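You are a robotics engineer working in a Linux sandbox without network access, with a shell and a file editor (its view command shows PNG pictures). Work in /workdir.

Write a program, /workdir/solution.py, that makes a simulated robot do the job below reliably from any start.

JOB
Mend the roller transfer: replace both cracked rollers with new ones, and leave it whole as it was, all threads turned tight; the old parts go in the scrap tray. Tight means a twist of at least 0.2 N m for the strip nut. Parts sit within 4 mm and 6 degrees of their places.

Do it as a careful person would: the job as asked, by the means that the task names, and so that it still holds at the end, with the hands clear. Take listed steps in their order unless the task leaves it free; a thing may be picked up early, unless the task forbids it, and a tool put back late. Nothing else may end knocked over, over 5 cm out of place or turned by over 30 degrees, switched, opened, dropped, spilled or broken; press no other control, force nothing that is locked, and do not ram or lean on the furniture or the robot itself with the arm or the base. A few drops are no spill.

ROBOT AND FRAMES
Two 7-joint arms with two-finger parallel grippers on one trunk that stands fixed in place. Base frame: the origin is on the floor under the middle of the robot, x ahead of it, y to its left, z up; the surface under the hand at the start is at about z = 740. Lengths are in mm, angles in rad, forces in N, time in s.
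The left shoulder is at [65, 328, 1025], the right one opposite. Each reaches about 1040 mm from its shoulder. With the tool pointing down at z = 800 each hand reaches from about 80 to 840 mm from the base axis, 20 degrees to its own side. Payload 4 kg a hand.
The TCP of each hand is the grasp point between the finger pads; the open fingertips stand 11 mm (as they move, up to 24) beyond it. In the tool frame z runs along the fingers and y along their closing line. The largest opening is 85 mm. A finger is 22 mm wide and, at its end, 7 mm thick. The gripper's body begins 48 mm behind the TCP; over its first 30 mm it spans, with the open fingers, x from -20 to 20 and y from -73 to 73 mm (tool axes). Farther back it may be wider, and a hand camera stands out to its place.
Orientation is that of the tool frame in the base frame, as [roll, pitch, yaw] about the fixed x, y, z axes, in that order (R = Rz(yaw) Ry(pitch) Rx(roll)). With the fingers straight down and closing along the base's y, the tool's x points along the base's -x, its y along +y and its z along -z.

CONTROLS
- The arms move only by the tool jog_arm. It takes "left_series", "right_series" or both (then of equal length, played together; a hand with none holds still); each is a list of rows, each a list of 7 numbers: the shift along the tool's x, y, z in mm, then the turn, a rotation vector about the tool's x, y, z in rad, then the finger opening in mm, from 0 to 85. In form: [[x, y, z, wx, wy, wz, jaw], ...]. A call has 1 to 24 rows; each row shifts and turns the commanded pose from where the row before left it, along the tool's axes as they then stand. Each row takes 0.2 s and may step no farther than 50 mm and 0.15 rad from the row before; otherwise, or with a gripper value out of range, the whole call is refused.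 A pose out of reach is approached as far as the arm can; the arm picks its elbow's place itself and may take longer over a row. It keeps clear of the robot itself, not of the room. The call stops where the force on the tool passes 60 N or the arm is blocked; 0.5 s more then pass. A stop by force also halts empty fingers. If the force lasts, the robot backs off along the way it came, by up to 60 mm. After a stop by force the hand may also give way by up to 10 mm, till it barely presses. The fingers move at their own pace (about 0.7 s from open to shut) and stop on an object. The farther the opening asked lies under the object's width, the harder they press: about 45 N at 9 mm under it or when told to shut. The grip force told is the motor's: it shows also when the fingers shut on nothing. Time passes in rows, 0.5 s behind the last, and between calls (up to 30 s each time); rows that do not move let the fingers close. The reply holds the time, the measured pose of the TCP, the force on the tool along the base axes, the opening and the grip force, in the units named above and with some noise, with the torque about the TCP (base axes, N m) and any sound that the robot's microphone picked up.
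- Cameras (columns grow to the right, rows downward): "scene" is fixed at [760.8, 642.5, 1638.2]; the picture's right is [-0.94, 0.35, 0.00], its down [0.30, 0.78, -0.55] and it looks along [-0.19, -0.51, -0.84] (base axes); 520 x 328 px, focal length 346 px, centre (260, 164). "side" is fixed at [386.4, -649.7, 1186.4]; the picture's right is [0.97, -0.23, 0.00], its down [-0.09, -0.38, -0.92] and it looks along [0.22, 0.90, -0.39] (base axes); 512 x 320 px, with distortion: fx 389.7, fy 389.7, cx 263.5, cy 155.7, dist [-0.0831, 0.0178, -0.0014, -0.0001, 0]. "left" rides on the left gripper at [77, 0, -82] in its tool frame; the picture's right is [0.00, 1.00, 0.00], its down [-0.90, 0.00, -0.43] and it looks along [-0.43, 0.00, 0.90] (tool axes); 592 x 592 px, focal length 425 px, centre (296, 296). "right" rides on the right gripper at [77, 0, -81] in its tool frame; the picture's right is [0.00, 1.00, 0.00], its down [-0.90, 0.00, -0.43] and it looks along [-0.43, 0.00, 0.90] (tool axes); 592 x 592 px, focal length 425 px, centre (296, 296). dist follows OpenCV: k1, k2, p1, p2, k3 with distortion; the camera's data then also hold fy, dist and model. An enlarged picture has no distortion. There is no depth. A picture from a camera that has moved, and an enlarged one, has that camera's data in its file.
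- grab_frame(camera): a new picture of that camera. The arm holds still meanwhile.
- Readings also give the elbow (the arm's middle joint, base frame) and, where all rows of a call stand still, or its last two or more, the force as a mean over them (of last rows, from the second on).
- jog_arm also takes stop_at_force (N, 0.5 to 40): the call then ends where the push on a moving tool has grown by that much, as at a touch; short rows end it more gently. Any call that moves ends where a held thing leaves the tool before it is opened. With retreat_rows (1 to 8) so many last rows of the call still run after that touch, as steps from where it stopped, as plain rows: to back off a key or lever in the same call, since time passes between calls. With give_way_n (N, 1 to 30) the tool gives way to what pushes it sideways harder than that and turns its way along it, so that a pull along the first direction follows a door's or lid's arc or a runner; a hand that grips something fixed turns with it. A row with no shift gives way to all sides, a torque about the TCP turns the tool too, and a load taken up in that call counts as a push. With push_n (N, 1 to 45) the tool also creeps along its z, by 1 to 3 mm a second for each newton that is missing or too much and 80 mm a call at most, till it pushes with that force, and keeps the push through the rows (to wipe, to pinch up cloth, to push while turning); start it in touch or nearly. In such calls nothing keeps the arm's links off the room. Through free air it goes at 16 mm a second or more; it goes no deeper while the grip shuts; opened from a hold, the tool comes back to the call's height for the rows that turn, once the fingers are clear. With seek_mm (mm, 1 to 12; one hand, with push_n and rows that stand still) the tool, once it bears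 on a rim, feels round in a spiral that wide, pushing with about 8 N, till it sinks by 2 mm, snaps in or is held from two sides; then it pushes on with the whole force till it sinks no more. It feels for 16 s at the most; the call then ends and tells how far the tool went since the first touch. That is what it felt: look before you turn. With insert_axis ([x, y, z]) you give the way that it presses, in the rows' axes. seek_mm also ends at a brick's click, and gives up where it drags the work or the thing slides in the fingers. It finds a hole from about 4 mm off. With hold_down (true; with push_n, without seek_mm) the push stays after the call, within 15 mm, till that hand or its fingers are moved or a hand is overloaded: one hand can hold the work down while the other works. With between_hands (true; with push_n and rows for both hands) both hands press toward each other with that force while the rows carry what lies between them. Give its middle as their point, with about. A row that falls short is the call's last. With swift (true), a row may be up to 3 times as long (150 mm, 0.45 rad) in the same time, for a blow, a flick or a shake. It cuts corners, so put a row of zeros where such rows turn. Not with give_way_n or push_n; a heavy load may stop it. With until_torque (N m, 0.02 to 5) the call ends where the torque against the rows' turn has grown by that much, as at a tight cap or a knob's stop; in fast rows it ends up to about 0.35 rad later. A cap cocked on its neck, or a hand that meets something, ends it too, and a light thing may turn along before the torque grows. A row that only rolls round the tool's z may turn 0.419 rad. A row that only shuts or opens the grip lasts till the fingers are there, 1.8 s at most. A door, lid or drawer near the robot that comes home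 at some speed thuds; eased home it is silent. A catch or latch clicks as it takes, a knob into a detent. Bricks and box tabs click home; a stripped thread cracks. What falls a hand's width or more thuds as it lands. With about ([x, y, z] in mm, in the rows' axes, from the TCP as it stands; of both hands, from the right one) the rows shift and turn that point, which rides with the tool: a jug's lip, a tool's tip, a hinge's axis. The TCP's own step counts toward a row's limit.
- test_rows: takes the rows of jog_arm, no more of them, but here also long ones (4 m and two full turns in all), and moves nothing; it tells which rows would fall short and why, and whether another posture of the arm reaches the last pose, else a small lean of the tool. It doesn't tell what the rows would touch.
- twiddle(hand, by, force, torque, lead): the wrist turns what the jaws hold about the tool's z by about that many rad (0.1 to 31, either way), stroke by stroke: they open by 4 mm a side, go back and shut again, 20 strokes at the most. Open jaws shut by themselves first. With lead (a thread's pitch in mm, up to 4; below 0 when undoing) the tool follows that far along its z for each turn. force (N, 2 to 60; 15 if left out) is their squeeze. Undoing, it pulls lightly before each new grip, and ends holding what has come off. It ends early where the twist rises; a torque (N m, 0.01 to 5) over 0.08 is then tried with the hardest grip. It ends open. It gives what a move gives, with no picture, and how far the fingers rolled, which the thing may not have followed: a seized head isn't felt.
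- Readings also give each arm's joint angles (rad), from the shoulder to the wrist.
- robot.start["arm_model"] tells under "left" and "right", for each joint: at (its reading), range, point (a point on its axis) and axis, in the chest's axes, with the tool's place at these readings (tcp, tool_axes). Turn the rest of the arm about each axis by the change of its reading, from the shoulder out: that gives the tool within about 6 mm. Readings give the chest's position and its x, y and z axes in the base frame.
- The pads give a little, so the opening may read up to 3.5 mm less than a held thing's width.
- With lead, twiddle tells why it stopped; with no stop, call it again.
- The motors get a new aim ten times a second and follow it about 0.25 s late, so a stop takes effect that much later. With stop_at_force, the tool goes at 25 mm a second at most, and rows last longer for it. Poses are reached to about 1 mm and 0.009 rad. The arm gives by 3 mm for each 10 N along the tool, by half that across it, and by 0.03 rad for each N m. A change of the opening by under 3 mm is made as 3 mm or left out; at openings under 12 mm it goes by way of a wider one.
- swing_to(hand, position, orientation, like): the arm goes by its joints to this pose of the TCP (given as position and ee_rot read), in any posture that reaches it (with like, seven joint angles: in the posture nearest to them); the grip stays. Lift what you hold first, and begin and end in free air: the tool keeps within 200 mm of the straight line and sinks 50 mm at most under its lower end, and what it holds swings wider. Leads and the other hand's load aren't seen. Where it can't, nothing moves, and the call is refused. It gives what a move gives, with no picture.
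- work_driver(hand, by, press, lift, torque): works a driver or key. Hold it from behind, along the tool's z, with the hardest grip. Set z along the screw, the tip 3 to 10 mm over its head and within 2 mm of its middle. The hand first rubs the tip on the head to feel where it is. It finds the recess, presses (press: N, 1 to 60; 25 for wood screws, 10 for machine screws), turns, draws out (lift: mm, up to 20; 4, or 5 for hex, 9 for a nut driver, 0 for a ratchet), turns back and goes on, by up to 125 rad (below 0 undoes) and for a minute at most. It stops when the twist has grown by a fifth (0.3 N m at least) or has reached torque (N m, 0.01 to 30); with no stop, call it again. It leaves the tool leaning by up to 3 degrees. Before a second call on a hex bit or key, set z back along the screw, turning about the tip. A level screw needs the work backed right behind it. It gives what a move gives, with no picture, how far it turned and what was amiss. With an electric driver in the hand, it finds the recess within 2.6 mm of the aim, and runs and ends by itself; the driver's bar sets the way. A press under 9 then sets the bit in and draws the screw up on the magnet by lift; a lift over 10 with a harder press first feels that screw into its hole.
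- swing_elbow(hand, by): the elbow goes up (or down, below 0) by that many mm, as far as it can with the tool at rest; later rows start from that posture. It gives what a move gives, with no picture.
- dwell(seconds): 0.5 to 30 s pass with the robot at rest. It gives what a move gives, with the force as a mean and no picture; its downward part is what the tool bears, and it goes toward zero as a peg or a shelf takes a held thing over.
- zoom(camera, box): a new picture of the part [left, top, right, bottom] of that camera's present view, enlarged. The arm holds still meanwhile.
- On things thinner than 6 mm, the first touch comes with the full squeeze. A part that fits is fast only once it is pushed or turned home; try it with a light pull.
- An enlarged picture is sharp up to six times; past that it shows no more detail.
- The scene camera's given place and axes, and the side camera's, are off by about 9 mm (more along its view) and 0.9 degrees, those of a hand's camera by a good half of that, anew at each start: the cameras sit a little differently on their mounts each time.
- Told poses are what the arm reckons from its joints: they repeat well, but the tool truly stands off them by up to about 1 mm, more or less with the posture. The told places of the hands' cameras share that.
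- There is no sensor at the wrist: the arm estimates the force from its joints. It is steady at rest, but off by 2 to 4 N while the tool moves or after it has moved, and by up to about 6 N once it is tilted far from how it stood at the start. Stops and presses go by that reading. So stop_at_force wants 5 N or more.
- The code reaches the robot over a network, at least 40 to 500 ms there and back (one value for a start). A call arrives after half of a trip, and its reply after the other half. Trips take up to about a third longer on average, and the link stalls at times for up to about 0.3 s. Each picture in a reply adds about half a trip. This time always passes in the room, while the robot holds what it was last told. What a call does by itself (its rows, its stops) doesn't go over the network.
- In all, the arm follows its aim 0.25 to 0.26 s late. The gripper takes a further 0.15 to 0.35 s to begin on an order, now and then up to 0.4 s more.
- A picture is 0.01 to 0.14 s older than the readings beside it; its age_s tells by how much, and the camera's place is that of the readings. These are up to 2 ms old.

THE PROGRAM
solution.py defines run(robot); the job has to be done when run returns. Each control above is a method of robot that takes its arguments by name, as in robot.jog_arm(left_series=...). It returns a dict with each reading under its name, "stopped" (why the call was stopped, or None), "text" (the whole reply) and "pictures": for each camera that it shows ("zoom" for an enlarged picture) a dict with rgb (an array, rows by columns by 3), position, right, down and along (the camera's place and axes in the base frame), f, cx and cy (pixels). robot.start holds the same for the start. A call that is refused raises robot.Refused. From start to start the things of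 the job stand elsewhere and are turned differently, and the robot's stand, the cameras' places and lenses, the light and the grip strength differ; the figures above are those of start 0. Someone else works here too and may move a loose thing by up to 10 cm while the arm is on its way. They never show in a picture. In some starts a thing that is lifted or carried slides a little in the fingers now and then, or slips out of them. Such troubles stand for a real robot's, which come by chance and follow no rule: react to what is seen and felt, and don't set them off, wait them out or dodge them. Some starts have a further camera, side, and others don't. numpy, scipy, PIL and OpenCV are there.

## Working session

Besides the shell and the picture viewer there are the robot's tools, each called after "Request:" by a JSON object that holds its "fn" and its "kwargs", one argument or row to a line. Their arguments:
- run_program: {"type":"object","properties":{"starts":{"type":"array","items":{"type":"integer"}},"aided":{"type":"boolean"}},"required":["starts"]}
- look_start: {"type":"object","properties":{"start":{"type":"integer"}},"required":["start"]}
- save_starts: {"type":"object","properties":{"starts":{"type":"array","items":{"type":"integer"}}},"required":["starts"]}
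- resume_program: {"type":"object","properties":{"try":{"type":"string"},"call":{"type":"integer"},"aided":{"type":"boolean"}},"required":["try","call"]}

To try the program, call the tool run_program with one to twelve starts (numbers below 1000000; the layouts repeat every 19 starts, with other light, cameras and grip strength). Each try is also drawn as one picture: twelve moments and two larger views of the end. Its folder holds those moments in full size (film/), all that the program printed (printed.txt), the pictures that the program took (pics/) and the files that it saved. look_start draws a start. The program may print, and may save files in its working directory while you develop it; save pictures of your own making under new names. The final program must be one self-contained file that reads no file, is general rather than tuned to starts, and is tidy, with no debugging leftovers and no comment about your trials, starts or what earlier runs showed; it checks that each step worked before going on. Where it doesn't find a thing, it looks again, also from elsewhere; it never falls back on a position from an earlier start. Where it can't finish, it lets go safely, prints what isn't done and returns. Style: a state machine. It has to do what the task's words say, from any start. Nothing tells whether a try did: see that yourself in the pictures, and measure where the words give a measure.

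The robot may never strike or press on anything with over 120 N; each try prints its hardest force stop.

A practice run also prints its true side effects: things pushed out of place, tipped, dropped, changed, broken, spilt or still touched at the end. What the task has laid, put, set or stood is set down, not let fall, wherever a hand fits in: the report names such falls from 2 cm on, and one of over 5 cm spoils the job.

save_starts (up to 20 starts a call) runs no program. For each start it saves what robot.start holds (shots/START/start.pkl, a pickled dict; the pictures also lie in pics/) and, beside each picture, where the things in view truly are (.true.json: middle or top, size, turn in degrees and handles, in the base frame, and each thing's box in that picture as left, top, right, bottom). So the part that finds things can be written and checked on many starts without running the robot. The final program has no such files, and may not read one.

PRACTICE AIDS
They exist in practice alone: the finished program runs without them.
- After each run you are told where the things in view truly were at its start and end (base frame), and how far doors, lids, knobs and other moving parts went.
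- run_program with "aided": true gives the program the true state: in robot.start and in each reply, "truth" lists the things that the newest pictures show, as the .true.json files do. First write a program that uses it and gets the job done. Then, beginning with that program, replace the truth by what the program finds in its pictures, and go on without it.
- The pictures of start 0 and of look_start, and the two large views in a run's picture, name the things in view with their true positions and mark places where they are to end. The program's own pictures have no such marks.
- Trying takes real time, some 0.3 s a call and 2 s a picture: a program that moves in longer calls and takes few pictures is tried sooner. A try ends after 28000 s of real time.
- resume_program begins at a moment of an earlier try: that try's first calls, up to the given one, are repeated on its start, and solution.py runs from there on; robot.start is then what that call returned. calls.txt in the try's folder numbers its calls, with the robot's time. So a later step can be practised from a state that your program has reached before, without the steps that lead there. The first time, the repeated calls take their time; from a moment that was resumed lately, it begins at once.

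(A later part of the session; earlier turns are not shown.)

```bash
cd /workdir && f(){ grep -v '^      #' runs/013_start$1/log.txt | grep -v '^      fit\|^    v[0-9]\|SETTLED\|HOLD\|SEAT \|TRAY\|CAL\|LOWERED' | cut -c1-150; }; echo == 8; f 8 | sed -n '/t608/,$p' | head -50; echo == 14; f 14 | sed -n '/STATE park/,$p' | head -120
```

```text
== 8
STATE fetch nut (x +69, y +0) #268 t608 wall 935
    SEEN nut (x +69, y +0) [441.1    6.21 747.9 ] tilt 0 err [ 0.1  -0.79  0.9 ] yaw 65.0 tilt 0
    GRIP left at [ 0.  0. 20.] yaw -0 z [ 0.  0. -1.] 38.0 short 0.0
STATE insert nut (x +69, y +0) #278 t623 wall 955
chaos drops nut (x +69, y +0) at [ 54.  -2. 127.]
insert: the nut (x +69, y +0) has slipped out of the fingers
STATE back_off nut (x +69, y +0) #281 t629 wall 964
STATE look_for_part nut (x +69, y +0) #281 t629 wall 964
    SEEN nut (x +69, y +0) [608.66  49.57 787.86] tilt 56 err [-0.34 -0.43  0.86] yaw -131.0 tilt 56
STATE lay_right nut (x +69, y +0) #289 t636 wall 977
    GRIP right at [-2.07  0.   21.4 ] yaw 158 z [ 0.  0. -1.] 38.0 short 4.3
STATE park nut (x +69, y +0) #298 t660 wall 1006
    PLACE [-126.   -70.     7.5] yaw -90 tool z [-0.01 -0.78 -0.62]
chaos drops nut (x +69, y +0) at [-64. -31. 147.]
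park: the nut (x +69, y +0) has slipped out of the fingers
STATE back_off nut (x +69, y +0) #301 t668 wall 1018
STATE look_for_part nut (x +69, y +0) #301 t668 wall 1018
    SEEN nut (x +69, y +0) None None None
    SEEN nut (x +69, y +0) None None None
    SEEN nut (x +69, y +0) None None None
    SEEN nut (x +69, y +0) None None None
    SEEN nut (x +69, y +0) None None None
STATE take_out strip (x -69, y +0) #343 t739 wall 1101
    GRIP left at [ 0.11 -0.54 23.13] yaw -90 z [ 0.   -0.3  -0.96] 28.0 short 0.0
STATE park strip (x -69, y +0) #351 t754 wall 1122
    PLACE [-210.   -2.    6.] yaw -90 tool z [-0.   -0.31 -0.95]
STATE take_out strip (x +69, y +0) #355 t765 wall 1135
    GRIP left at [ 0.03  0.15 23.89] yaw -90 z [ 0.   -0.3  -0.96] 28.0 short 0.0
STATE park strip (x +69, y +0) #363 t780 wall 1156
    PLACE [-170.   -2.    6.] yaw -90 tool z [-0.   -0.3  -0.96]
STATE uncover nut (x +69, y +0) #367 t790 wall 1168
STATE take_out white roller (x +0, y -22) #367 t790 wall 1168
    GRIP left at [-0.13 -0.25 18.76] yaw 0 z [ 0.  0. -1.] 37.0 short 0.0
STATE park white roller (x +0, y -22) #373 t803 wall 1182
    PLACE [-252.   -2.   13.] yaw -90 tool z [ 0.  0. -1.]
STATE look_for_part nut (x +69, y +0) #377 t815 wall 1198
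    SEEN nut (x +69, y +0) None None None
    SEEN nut (x +69, y +0) None None None
    SEEN nut (x +69, y +0) None None None
    SEEN nut (x +69, y +0) None None None
    SEEN nut (x +69, y +0) None None None
    SEEN nut (x +69, y +0) None None None
STATE uncover nut (x +69, y +0) #420 t882 wall 1277
STATE take_out white roller (x +0, y -66) #420 t882 wall 1277
    GRIP right at [-0.17 -0.36 17.62] yaw -0 z [ 0.  0. -1.] 37.0 short 0.0
STATE park white roller (x +0, y -66) #427 t899 wall 1294
    PLACE [-128.  -76.   13.] yaw 90 tool z [ 0.  0. -1.]
STATE look_for_part nut (x +69, y +0) #431 t910 wall 1308
    SEEN nut (x +69, y +0) None None None
    SEEN nut (x +69, y +0) None None None
== 14
STATE park nut (x -69, y +0) #76 t209 wall 369
    PLACE [-124.    46.     7.5] yaw 0 tool z [-0.02 -0.   -1.  ]
STATE take_off_nut nut (x +69, y +0) #82 t224 wall 395
STATE park nut (x +69, y +0) #106 t328 wall 587
    PLACE [-124.   -44.     7.5] yaw 0 tool z [-0.01 -0.   -1.  ]
chaos drops nut (x +69, y +0) at [-87. -35. 128.]
park: the nut (x +69, y +0) has slipped out of the fingers
STATE back_off nut (x +69, y +0) #109 t336 wall 596
STATE look_for_part nut (x +69, y +0) #109 t336 wall 596
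    SEEN nut (x +69, y +0) None None None
    SEEN nut (x +69, y +0) None None None
    SEEN nut (x +69, y +0) None None None
    SEEN nut (x +69, y +0) None None None
    SEEN nut (x +69, y +0) None None None
    SEEN nut (x +69, y +0) None None None
    SEEN nut (x +69, y +0) None None None
    SEEN nut (x +69, y +0) None None None
STATE take_out strip (x -69, y +0) #200 t460 wall 777
    GRIP right at [-0.33 -0.8  22.88] yaw 90 z [ 0.    0.3  -0.96] 28.0 short 0.0
STATE park strip (x -69, y +0) #209 t478 wall 802
    PLACE [-210.    2.    6.] yaw 90 tool z [-0.    0.28 -0.96]
STATE take_out strip (x +69, y +0) #213 t488 wall 818
    GRIP right at [ 0.72 -0.81 23.21] yaw 90 z [ 0.    0.3  -0.96] 28.0 short 0.0
STATE park strip (x +69, y +0) #221 t503 wall 840
    PLACE [-170.    2.    6.] yaw 90 tool z [-0.    0.28 -0.96]
STATE take_out cracked roller (x +0, y +66) #225 t515 wall 854
    GRIP left at [ 0.  0. 18.] yaw 0 z [ 0.  0. -1.] 37.0 short 0.0
STATE scrap cracked roller (x +0, y +66) #233 t535 wall 879
STATE look_for_part cracked roller (x +0, y +66) #239 t547 wall 896
STATE take_out cracked roller (x +0, y -66) #241 t549 wall 901
    GRIP left at [ 0.  0. 18.] yaw 0 z [ 0.  0. -1.] 37.0 short 0.0
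STATE scrap cracked roller (x +0, y -66) #247 t564 wall 921
STATE look_for_part cracked roller (x +0, y -66) #253 t578 wall 940
STATE uncover nut (x +69, y +0) #255 t580 wall 944
STATE take_out white roller (x +0, y -22) #255 t580 wall 944
    GRIP right at [-0.63 -0.14 17.78] yaw -0 z [ 0.  0. -1.] 37.0 short 0.0
STATE park white roller (x +0, y -22) #262 t598 wall 965
    PLACE [-260.    2.   13.] yaw 90 tool z [ 0.  0. -1.]
STATE look_for_part nut (x +69, y +0) #266 t608 wall 979
    SEEN nut (x +69, y +0) [361.32 -78.53 760.02] tilt 0 err [0.32 0.47 1.02] yaw 163.0 tilt 0
STATE fetch white roller (x +0, y +66) #274 t616 wall 994
    SEEN white roller (x +0, y +66) [ 600.05 -366.39  765.51] tilt 0 err [ 0.05 -0.39  0.51] yaw -90.0 tilt 11
    GRIP right at [ 0.  0. 18.] yaw 0 z [ 0.  0. -1.] 37.0 short 0.0
STATE insert white roller (x +0, y +66) #282 t634 wall 1013
STATE look_for_part white roller (x +0, y +66) #292 t651 wall 1035
    SEEN white roller (x +0, y +66) [571.5   16.71 778.1 ] tilt 1 err [ 0.5  -0.29  1.1 ] yaw -90.0 tilt 11
STATE fetch white roller (x +0, y -22) #296 t655 wall 1043
    SEEN white roller (x +0, y -22) [309.85 -47.93 753.28] tilt 0 err [-0.15  0.07  0.28] yaw 0.0 tilt 9
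    GRIP right at [ 0.  0. 18.] yaw 91 z [ 0.  0. -1.] 37.0 short 0.0
STATE insert white roller (x +0, y -22) #304 t672 wall 1062
STATE look_for_part white roller (x +0, y -22) #311 t684 wall 1081
    SEEN white roller (x +0, y -22) [570.3  -71.53 778.02] tilt 0 err [0.3  0.47 1.02] yaw -90.0 tilt 11
STATE fetch white roller (x +0, y -66) #315 t688 wall 1087
    SEEN white roller (x +0, y -66) [ 600.18 -313.35  765.68] tilt 0 err [ 0.18 -0.35  0.68] yaw -90.0 tilt 11
    GRIP right at [ 0.  0. 18.] yaw 0 z [ 0.  0. -1.] 37.0 short 0.0
STATE insert white roller (x +0, y -66) #323 t703 wall 1107
STATE look_for_part white roller (x +0, y -66) #333 t718 wall 1130
    SEEN white roller (x +0, y -66) [ 569.58 -115.27  777.71] tilt 0 err [ 0.58 -0.27  0.71] yaw -90.0 tilt 10
STATE fetch strip (x +69, y +0) #337 t722 wall 1137
    SEEN strip (x +69, y +0) [399.34 -49.32 746.1 ] tilt 0 err [0.34 0.68 0.1 ] yaw -90.0 tilt 0
    GRIP right at [ 0.    0.   23.22] yaw 90 z [-0.    0.3  -0.96] 28.0 short 0.0
STATE insert strip (x +69, y +0) #345 t737 wall 1156
STATE look_for_part strip (x +69, y +0) #356 t753 wall 1180
    SEEN strip (x +69, y +0) [638.66 -49.59 792.27] tilt 0 err [0.66 0.41 0.27] yaw -90.0 tilt 0
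STATE fetch strip (x -69, y +0) #360 t757 wall 1187
    SEEN strip (x -69, y +0) [358.88 -48.9  746.44] tilt 0 err [0.88 0.1  0.44] yaw -90.0 tilt 0
    GRIP right at [ 0.    0.   23.22] yaw 90 z [-0.    0.3  -0.96] 28.0 short 0.0
STATE insert strip (x -69, y +0) #368 t772 wall 1207
STATE look_for_part strip (x -69, y +0) #389 t798 wall 1260
    SEEN strip (x -69, y +0) [500.77 -50.2  792.52] tilt 0 err [ 0.77 -0.2   0.52] yaw -90.0 tilt 0
STATE fetch nut (x +69, y +0) #393 t803 wall 1268
    SEEN nut (x +69, y +0) None None None
    SEEN nut (x +69, y +0) None None None
    SEEN nut (x +69, y +0) None None None
    SEEN nut (x +69, y +0) None None None
    SEEN nut (x +69, y +0) None None None
    SEEN nut (x +69, y +0) None None None
    SEEN nut (x +69, y +0) None None None
    SEEN nut (x +69, y +0) None None None
    SEEN nut (x +69, y +0) None None None
    SEEN nut (x +69, y +0) None None None
fetch: the nut (x +69, y +0) is not to be seen
STATE back_off nut (x +69, y +0) #504 t948 wall 1492
STATE look_for_part nut (x +69, y +0) #504 t948 wall 1492
    SEEN nut (x +69, y +0) [501.71 -81.14 806.17] tilt 0 err [-0.29 -0.14  1.17] yaw 164.0 tilt 0
STATE lay_right nut (x +69, y +0) #514 t957 wall 1508
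    GRIP right at [ 0.    0.02 22.5 ] yaw -110 z [ 0.  0. -1.] 38.0 short 0.0
STATE park nut (x +69, y +0) #523 t982 wall 1536
    PLACE [-124.   -44.     7.5] yaw 0 tool z [ 0.  0. -1.]
STATE fetch nut (x +69, y +0) #527 t992 wall 1551
    SEEN nut (x +69, y +0) [446.25 -94.47 747.63] tilt 0 err [0.25 0.53 0.63] yaw -86.0 tilt 0
    GRIP right at [ 0.  0. 20.] yaw 0 z [ 0.  0. -1.] 38.0 short 0.0
STATE insert nut (x +69, y +0) #537 t1006 wall 1569
chaos drops nut (x +69, y +0) at [ -8. -18. 128.]
insert: the nut (x +69, y +0) has slipped out of the fingers
STATE back_off nut (x +69, y +0) #540 t1013 wall 1577
STATE look_for_part nut (x +69, y +0) #540 t1013 wall 1577
    SEEN nut (x +69, y +0) None None None
    SEEN nut (x +69, y +0) None None None
    SEEN nut (x +69, y +0) None None None
    SEEN nut (x +69, y +0) None None None
    SEEN nut (x +69, y +0) None None None
    SEEN nut (x +69, y +0) None None None
    SEEN nut (x +69, y +0) None None None
    SEEN nut (x +69, y +0) None None None
STATE take_out strip (x -69, y +0) #625 t1129 wall 1752
    GRIP right at [-0.4  -0.62 22.77] yaw 90 z [ 0.    0.3  -0.96] 28.0 short 0.0
STATE park strip (x -69, y +0) #634 t1146 wall 1778
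    PLACE [-210.    2.    6.] yaw 90 tool z [-0.    0.29 -0.96]
STATE take_out strip (x +69, y +0) #638 t1157 wall 1790
    GRIP right at [ 0.19 -0.73 23.21] yaw 90 z [ 0.    0.3  -0.96] 28.0 short 0.0
STATE park strip (x +69, y +0) #646 t1172 wall 1814
    PLACE [-170.    2.    6.] yaw 90 tool z [-0.    0.29 -0.96]
STATE uncover nut (x +69, y +0) #650 t1183 wall 1829
STATE take_out white roller (x +0, y -22) #650 t1183 wall 1829
    GRIP right at [-0.07 -0.2  17.19] yaw -0 z [ 0.  0. -1.] 37.0 short 0.0
STATE park white roller (x +0, y -22) #656 t1198 wall 1847
    PLACE [-254.    2.   13.] yaw 90 tool z [ 0.  0. -1.]
STATE look_for_part nut (x +69, y +0) #660 t1208 wall 1863
    SEEN nut (x +69, y +0) None None None
```

```bash
cd /workdir && g(){ awk "/$2/{f=1} f{print; n++} n>$3{exit}" runs/013_start$1/log.txt | grep -v '^      #' | cut -c1-150; }; g 14 'look_for_part nut.*#109' 45; echo; g 3 'look_for_part nut.*#195' 30; echo; g 8 'look_for_part nut.*#301' 30; echo; g 14 'fetch nut.*#393' 30
```

```text
STATE look_for_part nut (x +69, y +0) #109 t336 wall 596
    v030 #111 r close nut f425 at [477.53 -83.91 897.61]
    v031 #112 r close nut f2566 at [477.61 -83.89 897.52]
    v032 #114 r close nut f425 at [488.87  -0.62 875.39]
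    v033 #115 r close nut f2465 at [488.89  -0.68 875.56]
      fit 2 nut_model [502.57 -77.96 800.01] up [-0.19 -0.45  0.87] yaw -124 0.3
    SEEN nut (x +69, y +0) None None None
    v034 #117 r overview f425 at [ 438.52  -79.34 1033.27]
    v035 #119 r overview f425 at [ 354.3   -43.59 1033.23]
    v036 #121 r close nut f425 at [492.34 -48.73 892.5 ]
    v037 #123 r close nut f425 at [483.11 -89.44 893.57]
    v038 #124 r close nut f2566 at [483.14 -89.08 893.3 ]
    v039 #126 r close nut f425 at [486.76   1.09 871.93]
    v040 #127 r close nut f2418 at [486.75   1.17 871.84]
      fit 2 nut_model [501.89 -77.57 800.29] up [ 0.03 -0.53  0.85] yaw -99 0.29
    SEEN nut (x +69, y +0) None None None
    v041 #129 r close nut f425 at [517.29 -84.92 893.93]
    v042 #131 r close nut f425 at [475.11 -75.02 893.27]
    v043 #132 r close nut f2566 at [475.21 -75.1  893.12]
    v044 #134 r close nut f425 at [489.19  -3.63 871.38]
    v045 #135 r close nut f2418 at [489.19  -3.52 871.37]
      fit 2 nut_model [502.64 -78.32 800.2 ] up [-0.11 -0.48  0.87] yaw -125 0.29
    SEEN nut (x +69, y +0) None None None
    v046 #137 r overview f425 at [ 544.31  -44.27 1034.12]
    v047 #139 r close nut f425 at [479.51 -84.6  893.78]
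    v048 #140 r close nut f2566 at [479.51 -84.7  893.68]
    v049 #142 r close nut f425 at [488.37   0.42 872.07]
    v050 #143 r close nut f2418 at [488.44   0.44 871.98]
      fit 2 nut_model [501.84 -77.91 800.4 ] up [ 0.06 -0.52  0.85] yaw -95 0.29
    SEEN nut (x +69, y +0) None None None
    v051 #145 r overview f425 at [ 353.96 -282.9  1034.9 ]

STATE look_for_part nut (x +69, y +0) #195 t482 wall 760
    v046 #197 r close nut f425 at [569.6  -30.29 895.35]
    SEEN nut (x +69, y +0) None None None
    v047 #199 r overview f425 at [ 528.44  -27.39 1034.83]
    v048 #202 l overview f425 at [ 453.13    1.16 1006.91]
    v049 #204 l close nut f425 at [589.99   1.85 894.33]
    SEEN nut (x +69, y +0) None None None
    v050 #206 l overview f425 at [ 642.2     0.14 1006.12]
    v051 #209 r overview f425 at [ 451.76 -237.74 1034.48]
    v052 #211 r close nut f425 at [592.46 -24.83 895.47]
    SEEN nut (x +69, y +0) None None None
    v053 #213 r overview f425 at [ 640.81 -235.63 1033.85]
    v054 #216 l close nut f425 at [547.14  29.89 896.7 ]
    SEEN nut (x +69, y +0) None None None
    v055 #218 l overview f425 at [ 452.68  240.67 1007.54]
    v056 #220 l close nut f425 at [590.59  28.65 896.78]
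    SEEN nut (x +69, y +0) None None None

STATE look_for_part nut (x +69, y +0) #301 t668 wall 1018
    v079 #303 r close nut f425 at [509.06  23.   940.75]
    SEEN nut (x +69, y +0) None None None
    v080 #306 l overview f425 at [ 467.46   29.88 1017.09]
    v081 #308 l overview f425 at [ 541.93   55.24 1016.15]
    v082 #310 l overview f425 at [ 351.55   55.9  1016.69]
    v083 #312 l close nut f425 at [489.62  47.52 891.76]
    SEEN nut (x +69, y +0) None None None
    v084 #316 r overview f425 at [ 543.32 -194.92 1019.81]
    v085 #319 l close nut f425 at [441.32  70.96 893.26]
    SEEN nut (x +69, y +0) None None None
    v086 #323 r overview f425 at [ 354.06 -192.96 1021.34]
    v087 #326 l close nut f425 at [493.64  24.28 891.65]
    SEEN nut (x +69, y +0) None None None

STATE fetch nut (x +69, y +0) #393 t803 wall 1268
    v127 #395 r close nut f425 at [353.57 -78.71 893.94]
    v128 #397 r close nut f425 at [492.05 -47.06 893.3 ]
    v129 #399 r close nut f425 at [479.52 -92.36 893.56]
    v130 #400 r close nut f2566 at [479.58 -92.13 893.38]
    v131 #402 r close nut f425 at [485.     1.28 871.34]
    v132 #403 r close nut f2418 at [485.01   1.22 871.51]
      fit 2 nut_model [500.41 -78.44 800.13] up [ 0.35 -0.52  0.78] yaw -66 0.29
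    SEEN nut (x +69, y +0) None None None
    v133 #405 r overview f425 at [ 353.81  -74.54 1034.42]
    v134 #407 r close nut f425 at [490.42 -50.28 893.71]
    v135 #409 r close nut f425 at [480.14 -90.81 893.85]
    v136 #410 r close nut f2566 at [480.14 -90.53 894.05]
    v137 #412 r close nut f425 at [484.88   0.77 872.01]
    v138 #413 r close nut f2418 at [484.59   1.01 871.79]
      fit 2 nut_model [499.26 -78.89 797.51] up [ 0.56 -0.14  0.82] yaw 2 0.29
    SEEN nut (x +69, y +0) None None None
    v139 #415 r close nut f425 at [514.75 -81.78 894.3 ]
    v140 #417 r close nut f425 at [472.97 -79.53 893.94]
    v141 #418 r close nut f2566 at [473.09 -79.1  894.08]
```

```bash
cd /workdir && python3 dev/off.py 4 400 013_start14:30,31,32,33 013_start3:46,54 013_start8:79,85
```

```text
(no output)
```

View /workdir/v/t.png

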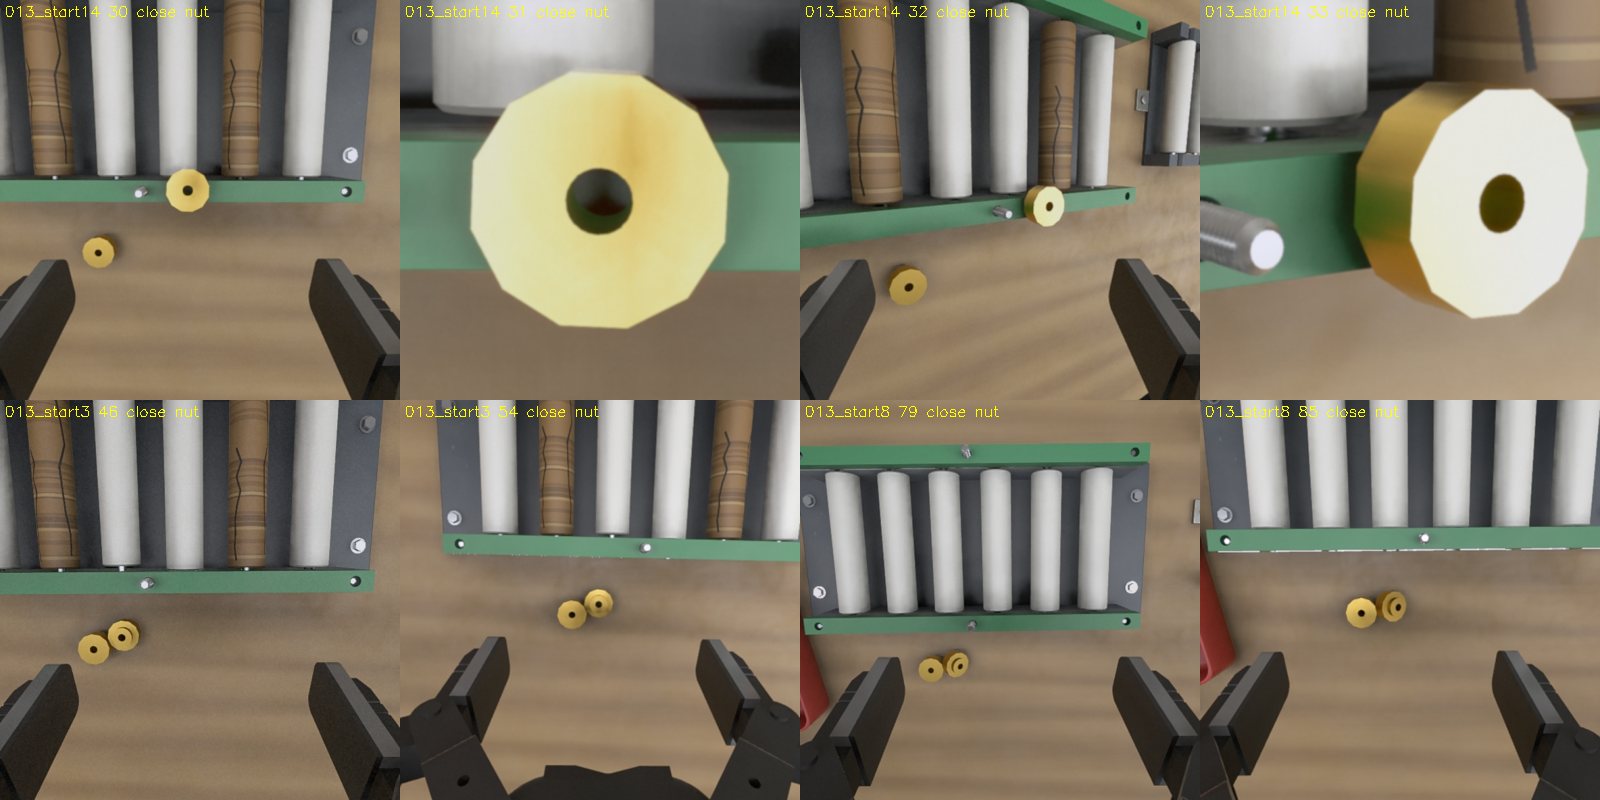

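```bash
cd /workdir && f(){ grep -v '^      #' runs/013_start$1/log.txt | grep -v '^      fit\|^    v[0-9]\|SETTLED\|HOLD\|SEAT \|TRAY\|CAL\|LOWERED' | cut -c1-150; }; for s in 9 15; do echo == $s; f $s | grep -B3 -A9 'slipped' | grep -v back_off | head -120; done
```

```text
== 9
STATE take_off_nut nut (x +69, y +0) #85 t229 wall 372
STATE park nut (x +69, y +0) #109 t332 wall 537
    PLACE [-126.   -44.     7.5] yaw 0 tool z [-0.  0. -1.]
park: the nut (x +69, y +0) has slipped out of the fingers
STATE look_for_part nut (x +69, y +0) #113 t346 wall 552
    SEEN nut (x +69, y +0) [444.17 105.33 748.63] tilt 1 err [0.17 0.33 1.63] yaw 158.0 tilt 0
STATE take_out strip (x -69, y +0) #119 t351 wall 561
    GRIP left at [ 0.69 -0.16 23.1 ] yaw -90 z [ 0.   -0.3  -0.96] 28.0 short 0.0
STATE park strip (x -69, y +0) #127 t366 wall 582
    PLACE [-210.   -0.    6.] yaw -90 tool z [ 0.   -0.3  -0.95]
STATE take_out strip (x +69, y +0) #131 t377 wall 595
    GRIP left at [ 0.48 -0.16 23.04] yaw -90 z [ 0.   -0.3  -0.96] 28.0 short 0.0
take_out: the strip (x +69, y +0) has slipped out of the fingers
STATE look_for_part strip (x +69, y +0) #141 t404 wall 621
    SEEN strip (x +69, y +0) [638.51 150.56 791.79] tilt 0 err [-0.49  0.56 -0.21] yaw -90.0 tilt 0
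STATE take_out strip (x +69, y +0) #145 t408 wall 627
    GRIP left at [ 0.23  0.18 23.48] yaw -90 z [ 0.   -0.3  -0.96] 28.0 short 0.0
STATE park strip (x +69, y +0) #153 t422 wall 646
    PLACE [-170.   -0.    6.] yaw -90 tool z [ 0.   -0.29 -0.96]
STATE take_out cracked roller (x +0, y +66) #157 t434 wall 659
    GRIP left at [ 0.06  0.52 17.69] yaw 0 z [ 0.  0. -1.] 37.0 short 0.0
== 15
STATE park strip (x -69, y +0) #125 t373 wall 648
    PLACE [-210.    2.    6.] yaw -89 tool z [ 0.   -0.29 -0.96]
chaos drops strip (x -69, y +0) at [-210.   17.  130.]
park: the strip (x -69, y +0) has slipped out of the fingers
STATE look_for_part strip (x -69, y +0) #128 t379 wall 654
    SEEN strip (x -69, y +0) [412.34  49.   744.81] tilt 0 err [-1.66 -1.   -1.19] yaw -90.0 tilt 0
STATE take_out strip (x +69, y +0) #134 t386 wall 667
    GRIP left at [-1.52 -0.7  22.38] yaw -90 z [-0.   -0.3  -0.96] 28.0 short 0.0
STATE park strip (x +69, y +0) #142 t401 wall 686
    PLACE [-194.    2.    6.] yaw -89 tool z [ 0.   -0.29 -0.96]
chaos drops strip (x +69, y +0) at [-20.  13. 130.]
park: the strip (x +69, y +0) has slipped out of the fingers
STATE look_for_part strip (x +69, y +0) #145 t407 wall 693
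    SEEN strip (x +69, y +0) [614.2   45.62 795.52] tilt 0 err [-0.8  -1.38 -0.48] yaw -91.0 tilt 0
STATE lay_right strip (x +69, y +0) #151 t413 wall 705
    GRIP left at [-43.5  -0.   20. ] yaw -91 z [ 0.  0. -1.] 28.0 short 0.0
STATE park strip (x +69, y +0) #158 t429 wall 723
    PLACE [-194.    2.    6.] yaw -89 tool z [-0.  0. -1.]
chaos drops strip (x +69, y +0) at [-193.  -41.  127.]
park: the strip (x +69, y +0) has slipped out of the fingers
STATE look_for_part strip (x +69, y +0) #161 t435 wall 731
    SEEN strip (x +69, y +0) [416.27  48.5  758.07] tilt 0 err [-0.73 -1.5   0.07] yaw -91.0 tilt 0
STATE take_out cracked roller (x +0, y +66) #167 t441 wall 744
    GRIP left at [-0.16 -0.79 17.65] yaw -0 z [ 0.  0. -1.] 37.0 short 0.0
STATE scrap cracked roller (x +0, y +66) #173 t457 wall 764
STATE look_for_part cracked roller (x +0, y +66) #179 t469 wall 779
STATE take_out cracked roller (x +0, y -66) #181 t471 wall 785
    GRIP left at [ 1.57 -0.8  17.65] yaw -0 z [ 0.  0. -1.] 37.0 short 0.0
--
    SEEN white roller (x +0, y +66) [ 599.64 -266.87  765.2 ] tilt 0 err [-0.36 -0.87  0.2 ] yaw -90.0 tilt 11
    GRIP right at [ 0.  0. 18.] yaw 0 z [ 0.  0. -1.] 37.0 short 0.0
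STATE insert white roller (x +0, y +66) #204 t521 wall 853
insert: the white roller (x +0, y +66) has slipped out of the fingers
STATE look_for_part white roller (x +0, y +66) #207 t527 wall 861
    SEEN white roller (x +0, y +66) [ 582.81 -100.07  762.62] tilt 3 err [-0.19 -1.07  0.62] yaw -105.0 tilt 56
STATE lay_right white roller (x +0, y +66) #213 t534 wall 875
    GRIP right at [-33.  -0.  18.] yaw -10 z [ 0.06 -0.01 -1.  ] 37.0 short 0.2
lay_right: the white roller (x +0, y +66) has slipped out of the fingers
STATE look_for_part white roller (x +0, y +66) #221 t554 wall 897
    SEEN white roller (x +0, y +66) [ 581.76 -100.54  762.84] tilt 3 err [-0.24 -0.54  0.84] yaw -130.0 tilt 85
STATE lay_right white roller (x +0, y +66) #225 t558 wall 903
    GRIP right at [-18.  -0.  18.] yaw -10 z [ 0.06 -0.01 -1.  ] 37.0 short 1.9
STATE park white roller (x +0, y +66) #232 t574 wall 923
    PLACE [-198.    0.   13.] yaw 91 tool z [-0.  0. -1.]
STATE fetch white roller (x +0, y +66) #236 t584 wall 938
    SEEN white roller (x +0, y +66) [370.29  47.14 752.73] tilt 0 err [-1.71 -1.86 -0.27] yaw 0.0 tilt 81
    GRIP left at [ 0.  0. 18.] yaw -90 z [ 0.  0. -1.] 37.0 short 0.0
STATE insert white roller (x +0, y +66) #246 t606 wall 965
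insert: the white roller (x +0, y +66) has slipped out of the fingers
STATE look_for_part white roller (x +0, y +66) #249 t611 wall 970
    SEEN white roller (x +0, y +66) [372.33  45.26 753.43] tilt 0 err [-0.67 -1.74  0.43] yaw 0.0 tilt 77
STATE fetch white roller (x +0, y +66) #255 t618 wall 983
    SEEN white roller (x +0, y +66) [372.24  45.37 753.2 ] tilt 1 err [-0.76 -1.63  0.2 ] yaw 0.0 tilt 77
    GRIP left at [ 0.  0. 18.] yaw -91 z [ 0.  0. -1.] 37.0 short 0.0
STATE insert white roller (x +0, y +66) #263 t632 wall 1001
STATE look_for_part white roller (x +0, y +66) #273 t646 wall 1020
    SEEN white roller (x +0, y +66) [567.68 114.83 778.56] tilt 0 err [-0.32 -1.17  1.56] yaw 90.0 tilt 79
--
    GRIP left at [ 0.   -0.   23.22] yaw -91 z [-0.   -0.3  -0.96] 28.0 short 0.0
STATE insert strip (x -69, y +0) #332 t738 wall 1148
chaos drops strip (x -69, y +0) at [-70.  14. 117.]
insert: the strip (x -69, y +0) has slipped out of the fingers
STATE look_for_part strip (x -69, y +0) #345 t753 wall 1168
    SEEN strip (x -69, y +0) [500.72  48.85 792.5 ] tilt 0 err [-0.28 -1.15  0.5 ] yaw -90.0 tilt 0
STATE fetch nut (x +69, y +0) #349 t756 wall 1175
    SEEN nut (x +69, y +0) [444.24   4.51 747.6 ] tilt 0 err [-1.76 -0.49  0.6 ] yaw 69.0 tilt 0
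    GRIP left at [ 0.  0. 20.] yaw 1 z [ 0.  0. -1.] 38.0 short 0.0
STATE insert nut (x +69, y +0) #359 t772 wall 1197
insert: the nut (x +69, y +0) has slipped out of the fingers
STATE look_for_part nut (x +69, y +0) #362 t777 wall 1204
    SEEN nut (x +69, y +0) [468.49  10.31 747.71] tilt 1 err [-1.51 -0.69  0.71] yaw 82.0 tilt 0
STATE lay_right nut (x +69, y +0) #368 t781 wall 1213
    GRIP left at [-0.76 -0.02 22.38] yaw 17 z [ 0.28  0.09 -0.96] 38.0 short 0.0
STATE park nut (x +69, y +0) #375 t795 wall 1232
    PLACE [-126.   -44.     7.5] yaw 1 tool z [ 0.3   0.   -0.96]
STATE fetch nut (x +69, y +0) #379 t804 wall 1244
    SEEN nut (x +69, y +0) [443.71   5.39 747.63] tilt 0 err [-1.29 -0.61  0.63] yaw 68.0 tilt 0
```

```bash
cd /workdir && f(){ grep -v '^      #' runs/013_start$1/log.txt | grep -v '^      fit\|^    v[0-9]\|SETTLED\|HOLD\|SEAT \|TRAY\|CAL\|LOWERED\|back_off' | cut -c1-150; }; for s in 13 16; do echo == $s; f $s | sed -n '/STATE park strip/,$p' | head -48; done; echo == 17; f 17 | sed -n '/take_out cracked/,$p' | head -40; echo == 18;  f 18 | sed -n '/take_out cracked/,$p' | head -60
```

```text
== 13
STATE park strip (x -69, y +0) #126 t373 wall 606
    PLACE [-210.    2.    6.] yaw -90 tool z [-0.   -0.3  -0.95]
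chaos drops strip (x -69, y +0) at [-182.   16.  128.]
park: the strip (x -69, y +0) has slipped out of the fingers
STATE look_for_part strip (x -69, y +0) #129 t379 wall 612
    SEEN strip (x -69, y +0) [389.3   68.34 746.01] tilt 90 err [ 0.3   0.34 -0.99] yaw -101.0 tilt 90
STATE take_out strip (x +69, y +0) #133 t383 wall 618
    GRIP left at [ 2.01 -0.93 24.59] yaw -90 z [-0.   -0.3  -0.96] 28.0 short 0.0
STATE park strip (x +69, y +0) #141 t399 wall 640
    PLACE [-244.    2.    6.] yaw -90 tool z [-0.   -0.29 -0.96]
chaos drops strip (x +69, y +0) at [-74.  15. 130.]
park: the strip (x +69, y +0) has slipped out of the fingers
STATE look_for_part strip (x +69, y +0) #144 t405 wall 646
    SEEN strip (x +69, y +0) [534.01  55.36 795.31] tilt 0 err [ 0.01  1.36 -0.69] yaw -90.0 tilt 0
STATE lay_right strip (x +69, y +0) #150 t412 wall 659
    GRIP left at [-0. -0. 20.] yaw -90 z [-0.  0. -1.] 28.0 short 0.0
STATE park strip (x +69, y +0) #157 t427 wall 675
    PLACE [-244.    2.    6.] yaw -90 tool z [ 0.  0. -1.]
chaos drops strip (x +69, y +0) at [-140.    4.  155.]
park: the strip (x +69, y +0) has slipped out of the fingers
STATE look_for_part strip (x +69, y +0) #160 t432 wall 680
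    SEEN strip (x +69, y +0) [467.89  53.31 745.76] tilt 0 err [-0.11  0.31 -0.24] yaw -90.0 tilt 0
STATE lay_right strip (x +69, y +0) #166 t438 wall 694
lay_right: there is no room for the fingers round the strip (x +69, y +0)
STATE look_for_part strip (x +69, y +0) #166 t438 wall 694
    SEEN strip (x +69, y +0) [467.82  53.14 745.53] tilt 0 err [-0.18  0.14 -0.47] yaw -90.0 tilt 0
STATE lay_right strip (x +69, y +0) #170 t443 wall 702
lay_right: there is no room for the fingers round the strip (x +69, y +0)
STATE look_for_part strip (x +69, y +0) #170 t443 wall 702
    SEEN strip (x +69, y +0) [467.82  53.4  745.57] tilt 0 err [-0.18  0.4  -0.43] yaw -90.0 tilt 0
STATE lay_right strip (x +69, y +0) #174 t447 wall 709
lay_right: there is no room for the fingers round the strip (x +69, y +0)
STATE look_for_part strip (x +69, y +0) #174 t447 wall 709
    SEEN strip (x +69, y +0) [467.85  53.3  745.63] tilt 0 err [-0.15  0.3  -0.37] yaw -90.0 tilt 0
STATE lay_right strip (x +69, y +0) #178 t452 wall 717
lay_right: there is no room for the fingers round the strip (x +69, y +0)
STATE look_for_part strip (x +69, y +0) #178 t452 wall 717
    SEEN strip (x +69, y +0) [467.87  53.35 745.75] tilt 0 err [-0.13  0.35 -0.25] yaw -90.0 tilt 0
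STATE lay_right strip (x +69, y +0) #182 t457 wall 725
lay_right: there is no room for the fingers round the strip (x +69, y +0)
STATE look_for_part strip (x +69, y +0) #182 t457 wall 725
    SEEN strip (x +69, y +0) [467.98  53.39 746.04] tilt 0 err [-0.02  0.39  0.04] yaw -90.0 tilt 0
STATE lay_right strip (x +69, y +0) #186 t461 wall 733
lay_right: there is no room for the fingers round the strip (x +69, y +0)
STATE finish strip (x +69, y +0) #186 t461 wall 733
Not done: the nut (x -69, y +0) is lying, the nut (x +69, y +0) is lying, the strip (x -69, y +0) is lying, the strip (x +69, y +0) is lost, the crack
== 16
STATE park strip (x -69, y +0) #164 t480 wall 799
    PLACE [-210.    0.    6.] yaw -90 tool z [ 0.   -0.29 -0.96]
chaos drops strip (x -69, y +0) at [-126.   13.  129.]
park: the strip (x -69, y +0) has slipped out of the fingers
STATE look_for_part strip (x -69, y +0) #167 t487 wall 805
    SEEN strip (x -69, y +0) [600.39  50.2  792.12] tilt 0 err [0.39 0.2  0.12] yaw -90.0 tilt 0
STATE take_out strip (x -69, y +0) #173 t494 wall 820
    GRIP left at [ 0.44  0.74 22.89] yaw -90 z [ 0.   -0.3  -0.96] 28.0 short 0.0
STATE park strip (x -69, y +0) #181 t509 wall 841
    PLACE [-210.    0.    6.] yaw -90 tool z [ 0.   -0.29 -0.96]
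chaos drops strip (x -69, y +0) at [-211.   13.  128.]
park: the strip (x -69, y +0) has slipped out of the fingers
STATE look_for_part strip (x -69, y +0) #184 t516 wall 848
    SEEN strip (x -69, y +0) [516.16  50.29 745.88] tilt 0 err [ 0.16  0.29 -0.12] yaw -90.0 tilt 0
STATE take_out strip (x +69, y +0) #190 t522 wall 860
    GRIP left at [-0.21 -0.27 22.89] yaw -90 z [ 0.   -0.34 -0.94] 28.0 short 0.0
STATE park strip (x +69, y +0) #198 t537 wall 882
    PLACE [-190.    0.    6.] yaw -90 tool z [ 0.   -0.34 -0.94]
chaos drops strip (x +69, y +0) at [-190.   18.  129.]
park: the strip (x +69, y +0) has slipped out of the fingers
STATE look_for_part strip (x +69, y +0) #201 t545 wall 891
    SEEN strip (x +69, y +0) [473.33  51.41 745.82] tilt 0 err [ 0.33  0.41 -0.18] yaw -90.0 tilt 180
STATE take_out cracked roller (x +0, y +66) #205 t548 wall 897
    GRIP left at [ 0.04 -0.25 17.25] yaw 0 z [ 0.  0. -1.] 37.0 short 0.0
STATE scrap cracked roller (x +0, y +66) #211 t564 wall 917
STATE look_for_part cracked roller (x +0, y +66) #218 t578 wall 936
STATE take_out cracked roller (x +0, y -66) #220 t580 wall 941
    GRIP left at [ 0.55 -0.25 17.27] yaw 0 z [ 0.05  0.   -1.  ] 37.0 short 0.0
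STATE scrap cracked roller (x +0, y -66) #226 t596 wall 960
STATE look_for_part cracked roller (x +0, y -66) #232 t609 wall 978
STATE fetch white roller (x +0, y +66) #234 t612 wall 984
    SEEN white roller (x +0, y +66) [ 700.45 -266.07  765.54] tilt 0 err [ 0.45 -0.07  0.54] yaw -90.0 tilt 11
    GRIP right at [ 0.   -0.   17.81] yaw 0 z [ 0.25  0.   -0.97] 37.0 short 0.0
STATE insert white roller (x +0, y +66) #243 t633 wall 1008
STATE look_for_part white roller (x +0, y +66) #253 t649 wall 1030
    SEEN white roller (x +0, y +66) [670.64 117.03 777.67] tilt 0 err [0.64 0.03 0.67] yaw -90.0 tilt 11
STATE fetch white roller (x +0, y -66) #257 t653 wall 1037
    SEEN white roller (x +0, y -66) [ 700.72 -212.82  766.03] tilt 0 err [0.72 0.18 1.03] yaw -90.0 tilt 11
    GRIP right at [ 0.  0. 18.] yaw 0 z [ 0.  0. -1.] 37.0 short 0.0
STATE insert white roller (x +0, y -66) #265 t668 wall 1056
STATE look_for_part white roller (x +0, y -66) #275 t683 wall 1078
    SEEN white roller (x +0, y -66) [669.07 -15.46 777.49] tilt 0 err [0.07 0.54 0.49] yaw -90.0 tilt 11
STATE fetch strip (x +69, y +0) #279 t687 wall 1085
    SEEN strip (x +69, y +0) [473.43  51.28 746.02] tilt 0 err [0.43 0.28 0.02] yaw -90.0 tilt 180
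    GRIP left at [-0.    0.   23.76] yaw -90 z [ 0.   -0.34 -0.94] 28.0 short 0.0
STATE insert strip (x +69, y +0) #289 t710 wall 1112
chaos drops strip (x +69, y +0) at [ 39.  12. 131.]
insert: the strip (x +69, y +0) has slipped out of the fingers
== 17
STATE take_out cracked roller (x +0, y +66) #136 t389 wall 607
    GRIP left at [ 0.  0. 18.] yaw -0 z [ 0.  0. -1.] 37.0 short 0.0
STATE scrap cracked roller (x +0, y +66) #144 t409 wall 628
STATE look_for_part cracked roller (x +0, y +66) #150 t422 wall 645
STATE take_out cracked roller (x +0, y -66) #152 t425 wall 652
    GRIP left at [ 0.  0. 18.] yaw -0 z [ 0.  0. -1.] 37.0 short 0.0
STATE scrap cracked roller (x +0, y -66) #158 t440 wall 667
chaos drops cracked roller (x +0, y -66) at [-38. 193. 126.]
scrap: the cracked roller (x +0, y -66) has slipped out of the fingers
STATE look_for_part cracked roller (x +0, y -66) #161 t446 wall 673
    SEEN cracked roller (x +0, y -66) [518.58 200.82 753.87] tilt 0 err [-0.42  0.82  0.87] yaw -64.0 tilt 39
STATE fetch cracked roller (x +0, y -66) #169 t457 wall 693
    SEEN cracked roller (x +0, y -66) [518.48 200.64 753.85] tilt 0 err [-0.52  0.64  0.85] yaw -64.0 tilt 39
STATE lay_right cracked roller (x +0, y -66) #175 t466 wall 708
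lay_right: there is no room for the fingers round the cracked roller (x +0, y -66)
STATE look_for_part cracked roller (x +0, y -66) #175 t466 wall 708
    SEEN cracked roller (x +0, y -66) [518.78 200.69 754.3 ] tilt 0 err [-0.22  0.69  1.3 ] yaw -64.0 tilt 39
STATE fetch cracked roller (x +0, y -66) #181 t476 wall 725
    SEEN cracked roller (x +0, y -66) [518.26 200.77 753.45] tilt 0 err [-0.74  0.77  0.45] yaw -64.0 tilt 39
STATE lay_right cracked roller (x +0, y -66) #187 t485 wall 740
lay_right: there is no room for the fingers round the cracked roller (x +0, y -66)
STATE look_for_part cracked roller (x +0, y -66) #187 t485 wall 740
    SEEN cracked roller (x +0, y -66) [518.64 200.81 753.91] tilt 0 err [-0.36  0.81  0.91] yaw -64.0 tilt 39
STATE fetch cracked roller (x +0, y -66) #193 t495 wall 754
    SEEN cracked roller (x +0, y -66) [518.44 200.63 754.17] tilt 0 err [-0.56  0.63  1.17] yaw -64.0 tilt 39
STATE lay_right cracked roller (x +0, y -66) #199 t505 wall 771
lay_right: there is no room for the fingers round the cracked roller (x +0, y -66)
STATE look_for_part cracked roller (x +0, y -66) #199 t505 wall 772
    SEEN cracked roller (x +0, y -66) [518.44 200.69 754.02] tilt 0 err [-0.56  0.69  1.02] yaw -64.0 tilt 39
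STATE fetch cracked roller (x +0, y -66) #205 t514 wall 786
    SEEN cracked roller (x +0, y -66) [518.53 200.76 753.45] tilt 0 err [-0.47  0.76  0.45] yaw -64.0 tilt 39
STATE lay_right cracked roller (x +0, y -66) #211 t525 wall 803
lay_right: there is no room for the fingers round the cracked roller (x +0, y -66)
STATE look_for_part cracked roller (x +0, y -66) #211 t525 wall 803
    SEEN cracked roller (x +0, y -66) [518.56 200.77 753.6 ] tilt 0 err [-0.44  0.77  0.6 ] yaw -64.0 tilt 39
STATE fetch cracked roller (x +0, y -66) #217 t534 wall 819
    SEEN cracked roller (x +0, y -66) [518.4  200.73 754.22] tilt 0 err [-0.6   0.73  1.22] yaw -64.0 tilt 39
STATE lay_right cracked roller (x +0, y -66) #223 t544 wall 834
lay_right: there is no room for the fingers round the cracked roller (x +0, y -66)
STATE look_for_part cracked roller (x +0, y -66) #223 t544 wall 834
== 18
STATE take_out cracked roller (x +0, y +66) #135 t367 wall 594
    GRIP left at [ 0.  0. 18.] yaw 0 z [ 0.  0. -1.] 37.0 short 0.0
STATE scrap cracked roller (x +0, y +66) #145 t388 wall 620
chaos drops cracked roller (x +0, y +66) at [ 76. 211. 124.]
scrap: the cracked roller (x +0, y +66) has slipped out of the fingers
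STATE look_for_part cracked roller (x +0, y +66) #148 t393 wall 626
    SEEN cracked roller (x +0, y +66) [600.09 167.01 754.1 ] tilt 0 err [0.09 1.01 1.1 ] yaw 58.0 tilt 131
STATE take_out cracked roller (x +0, y -66) #158 t405 wall 647
    GRIP left at [ 0.  0. 18.] yaw 0 z [ 0.  0. -1.] 37.0 short 0.0
STATE scrap cracked roller (x +0, y -66) #166 t421 wall 668
chaos drops cracked roller (x +0, y -66) at [ 17. -12. 127.]
scrap: the cracked roller (x +0, y -66) has slipped out of the fingers
STATE look_for_part cracked roller (x +0, y -66) #169 t426 wall 672
    SEEN cracked roller (x +0, y -66) [572.05 -50.97 739.32] tilt 0 err [  3.05  65.03 -37.68] yaw -90.0 tilt 11
STATE lay_right cracked roller (x +0, y -66) #177 t438 wall 693
lay_right: there is no room for the fingers round the cracked roller (x +0, y -66)
STATE look_for_part cracked roller (x +0, y -66) #177 t438 wall 693
    SEEN cracked roller (x +0, y -66) [572.3  -53.91 782.67] tilt 0 err [ 3.3  62.09  5.67] yaw -90.0 tilt 11
STATE lay_right cracked roller (x +0, y -66) #185 t452 wall 716
lay_right: there is no room for the fingers round the cracked roller (x +0, y -66)
STATE look_for_part cracked roller (x +0, y -66) #185 t452 wall 716
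    SEEN cracked roller (x +0, y -66) [ 569.27 -115.48  776.63] tilt 0 err [ 0.27  0.52 -0.37] yaw -90.0 tilt 11
STATE take_out cracked roller (x +0, y -66) #195 t467 wall 744
    GRIP left at [-1.89  0.57 18.63] yaw 0 z [ 0.  0. -1.] 37.0 short 0.0
STATE scrap cracked roller (x +0, y -66) #203 t486 wall 769
chaos drops cracked roller (x +0, y -66) at [ 18. -11. 127.]
scrap: the cracked roller (x +0, y -66) has slipped out of the fingers
STATE look_for_part cracked roller (x +0, y -66) #206 t490 wall 773
    SEEN cracked roller (x +0, y -66) [586.69 -54.55 781.83] tilt 0 err [17.69 61.45  4.83] yaw -90.0 tilt 11
STATE lay_right cracked roller (x +0, y -66) #214 t503 wall 797
lay_right: there is no room for the fingers round the cracked roller (x +0, y -66)
STATE look_for_part cracked roller (x +0, y -66) #214 t503 wall 797
look_for_part: the left hand did not get where it was sent
STATE look_for_part cracked roller (x +0, y -66) #222 t521 wall 821
look_for_part: the left hand did not get where it was sent
STATE look_for_part cracked roller (x +0, y -66) #223 t523 wall 823
look_for_part: the left hand did not get where it was sent
STATE look_for_part cracked roller (x +0, y -66) #231 t540 wall 847
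look_for_part: the left hand did not get where it was sent
STATE look_for_part cracked roller (x +0, y -66) #232 t542 wall 849
look_for_part: the left hand did not get where it was sent
STATE look_for_part cracked roller (x +0, y -66) #240 t558 wall 871
look_for_part: the left hand did not get where it was sent
STATE finish cracked roller (x +0, y -66) #241 t560 wall 872
Not done: the nut (x -69, y +0) is lying, the nut (x +69, y +0) is lying, the strip (x -69, y +0) is lying, the strip (x +69, y +0) is lying, the crac
```

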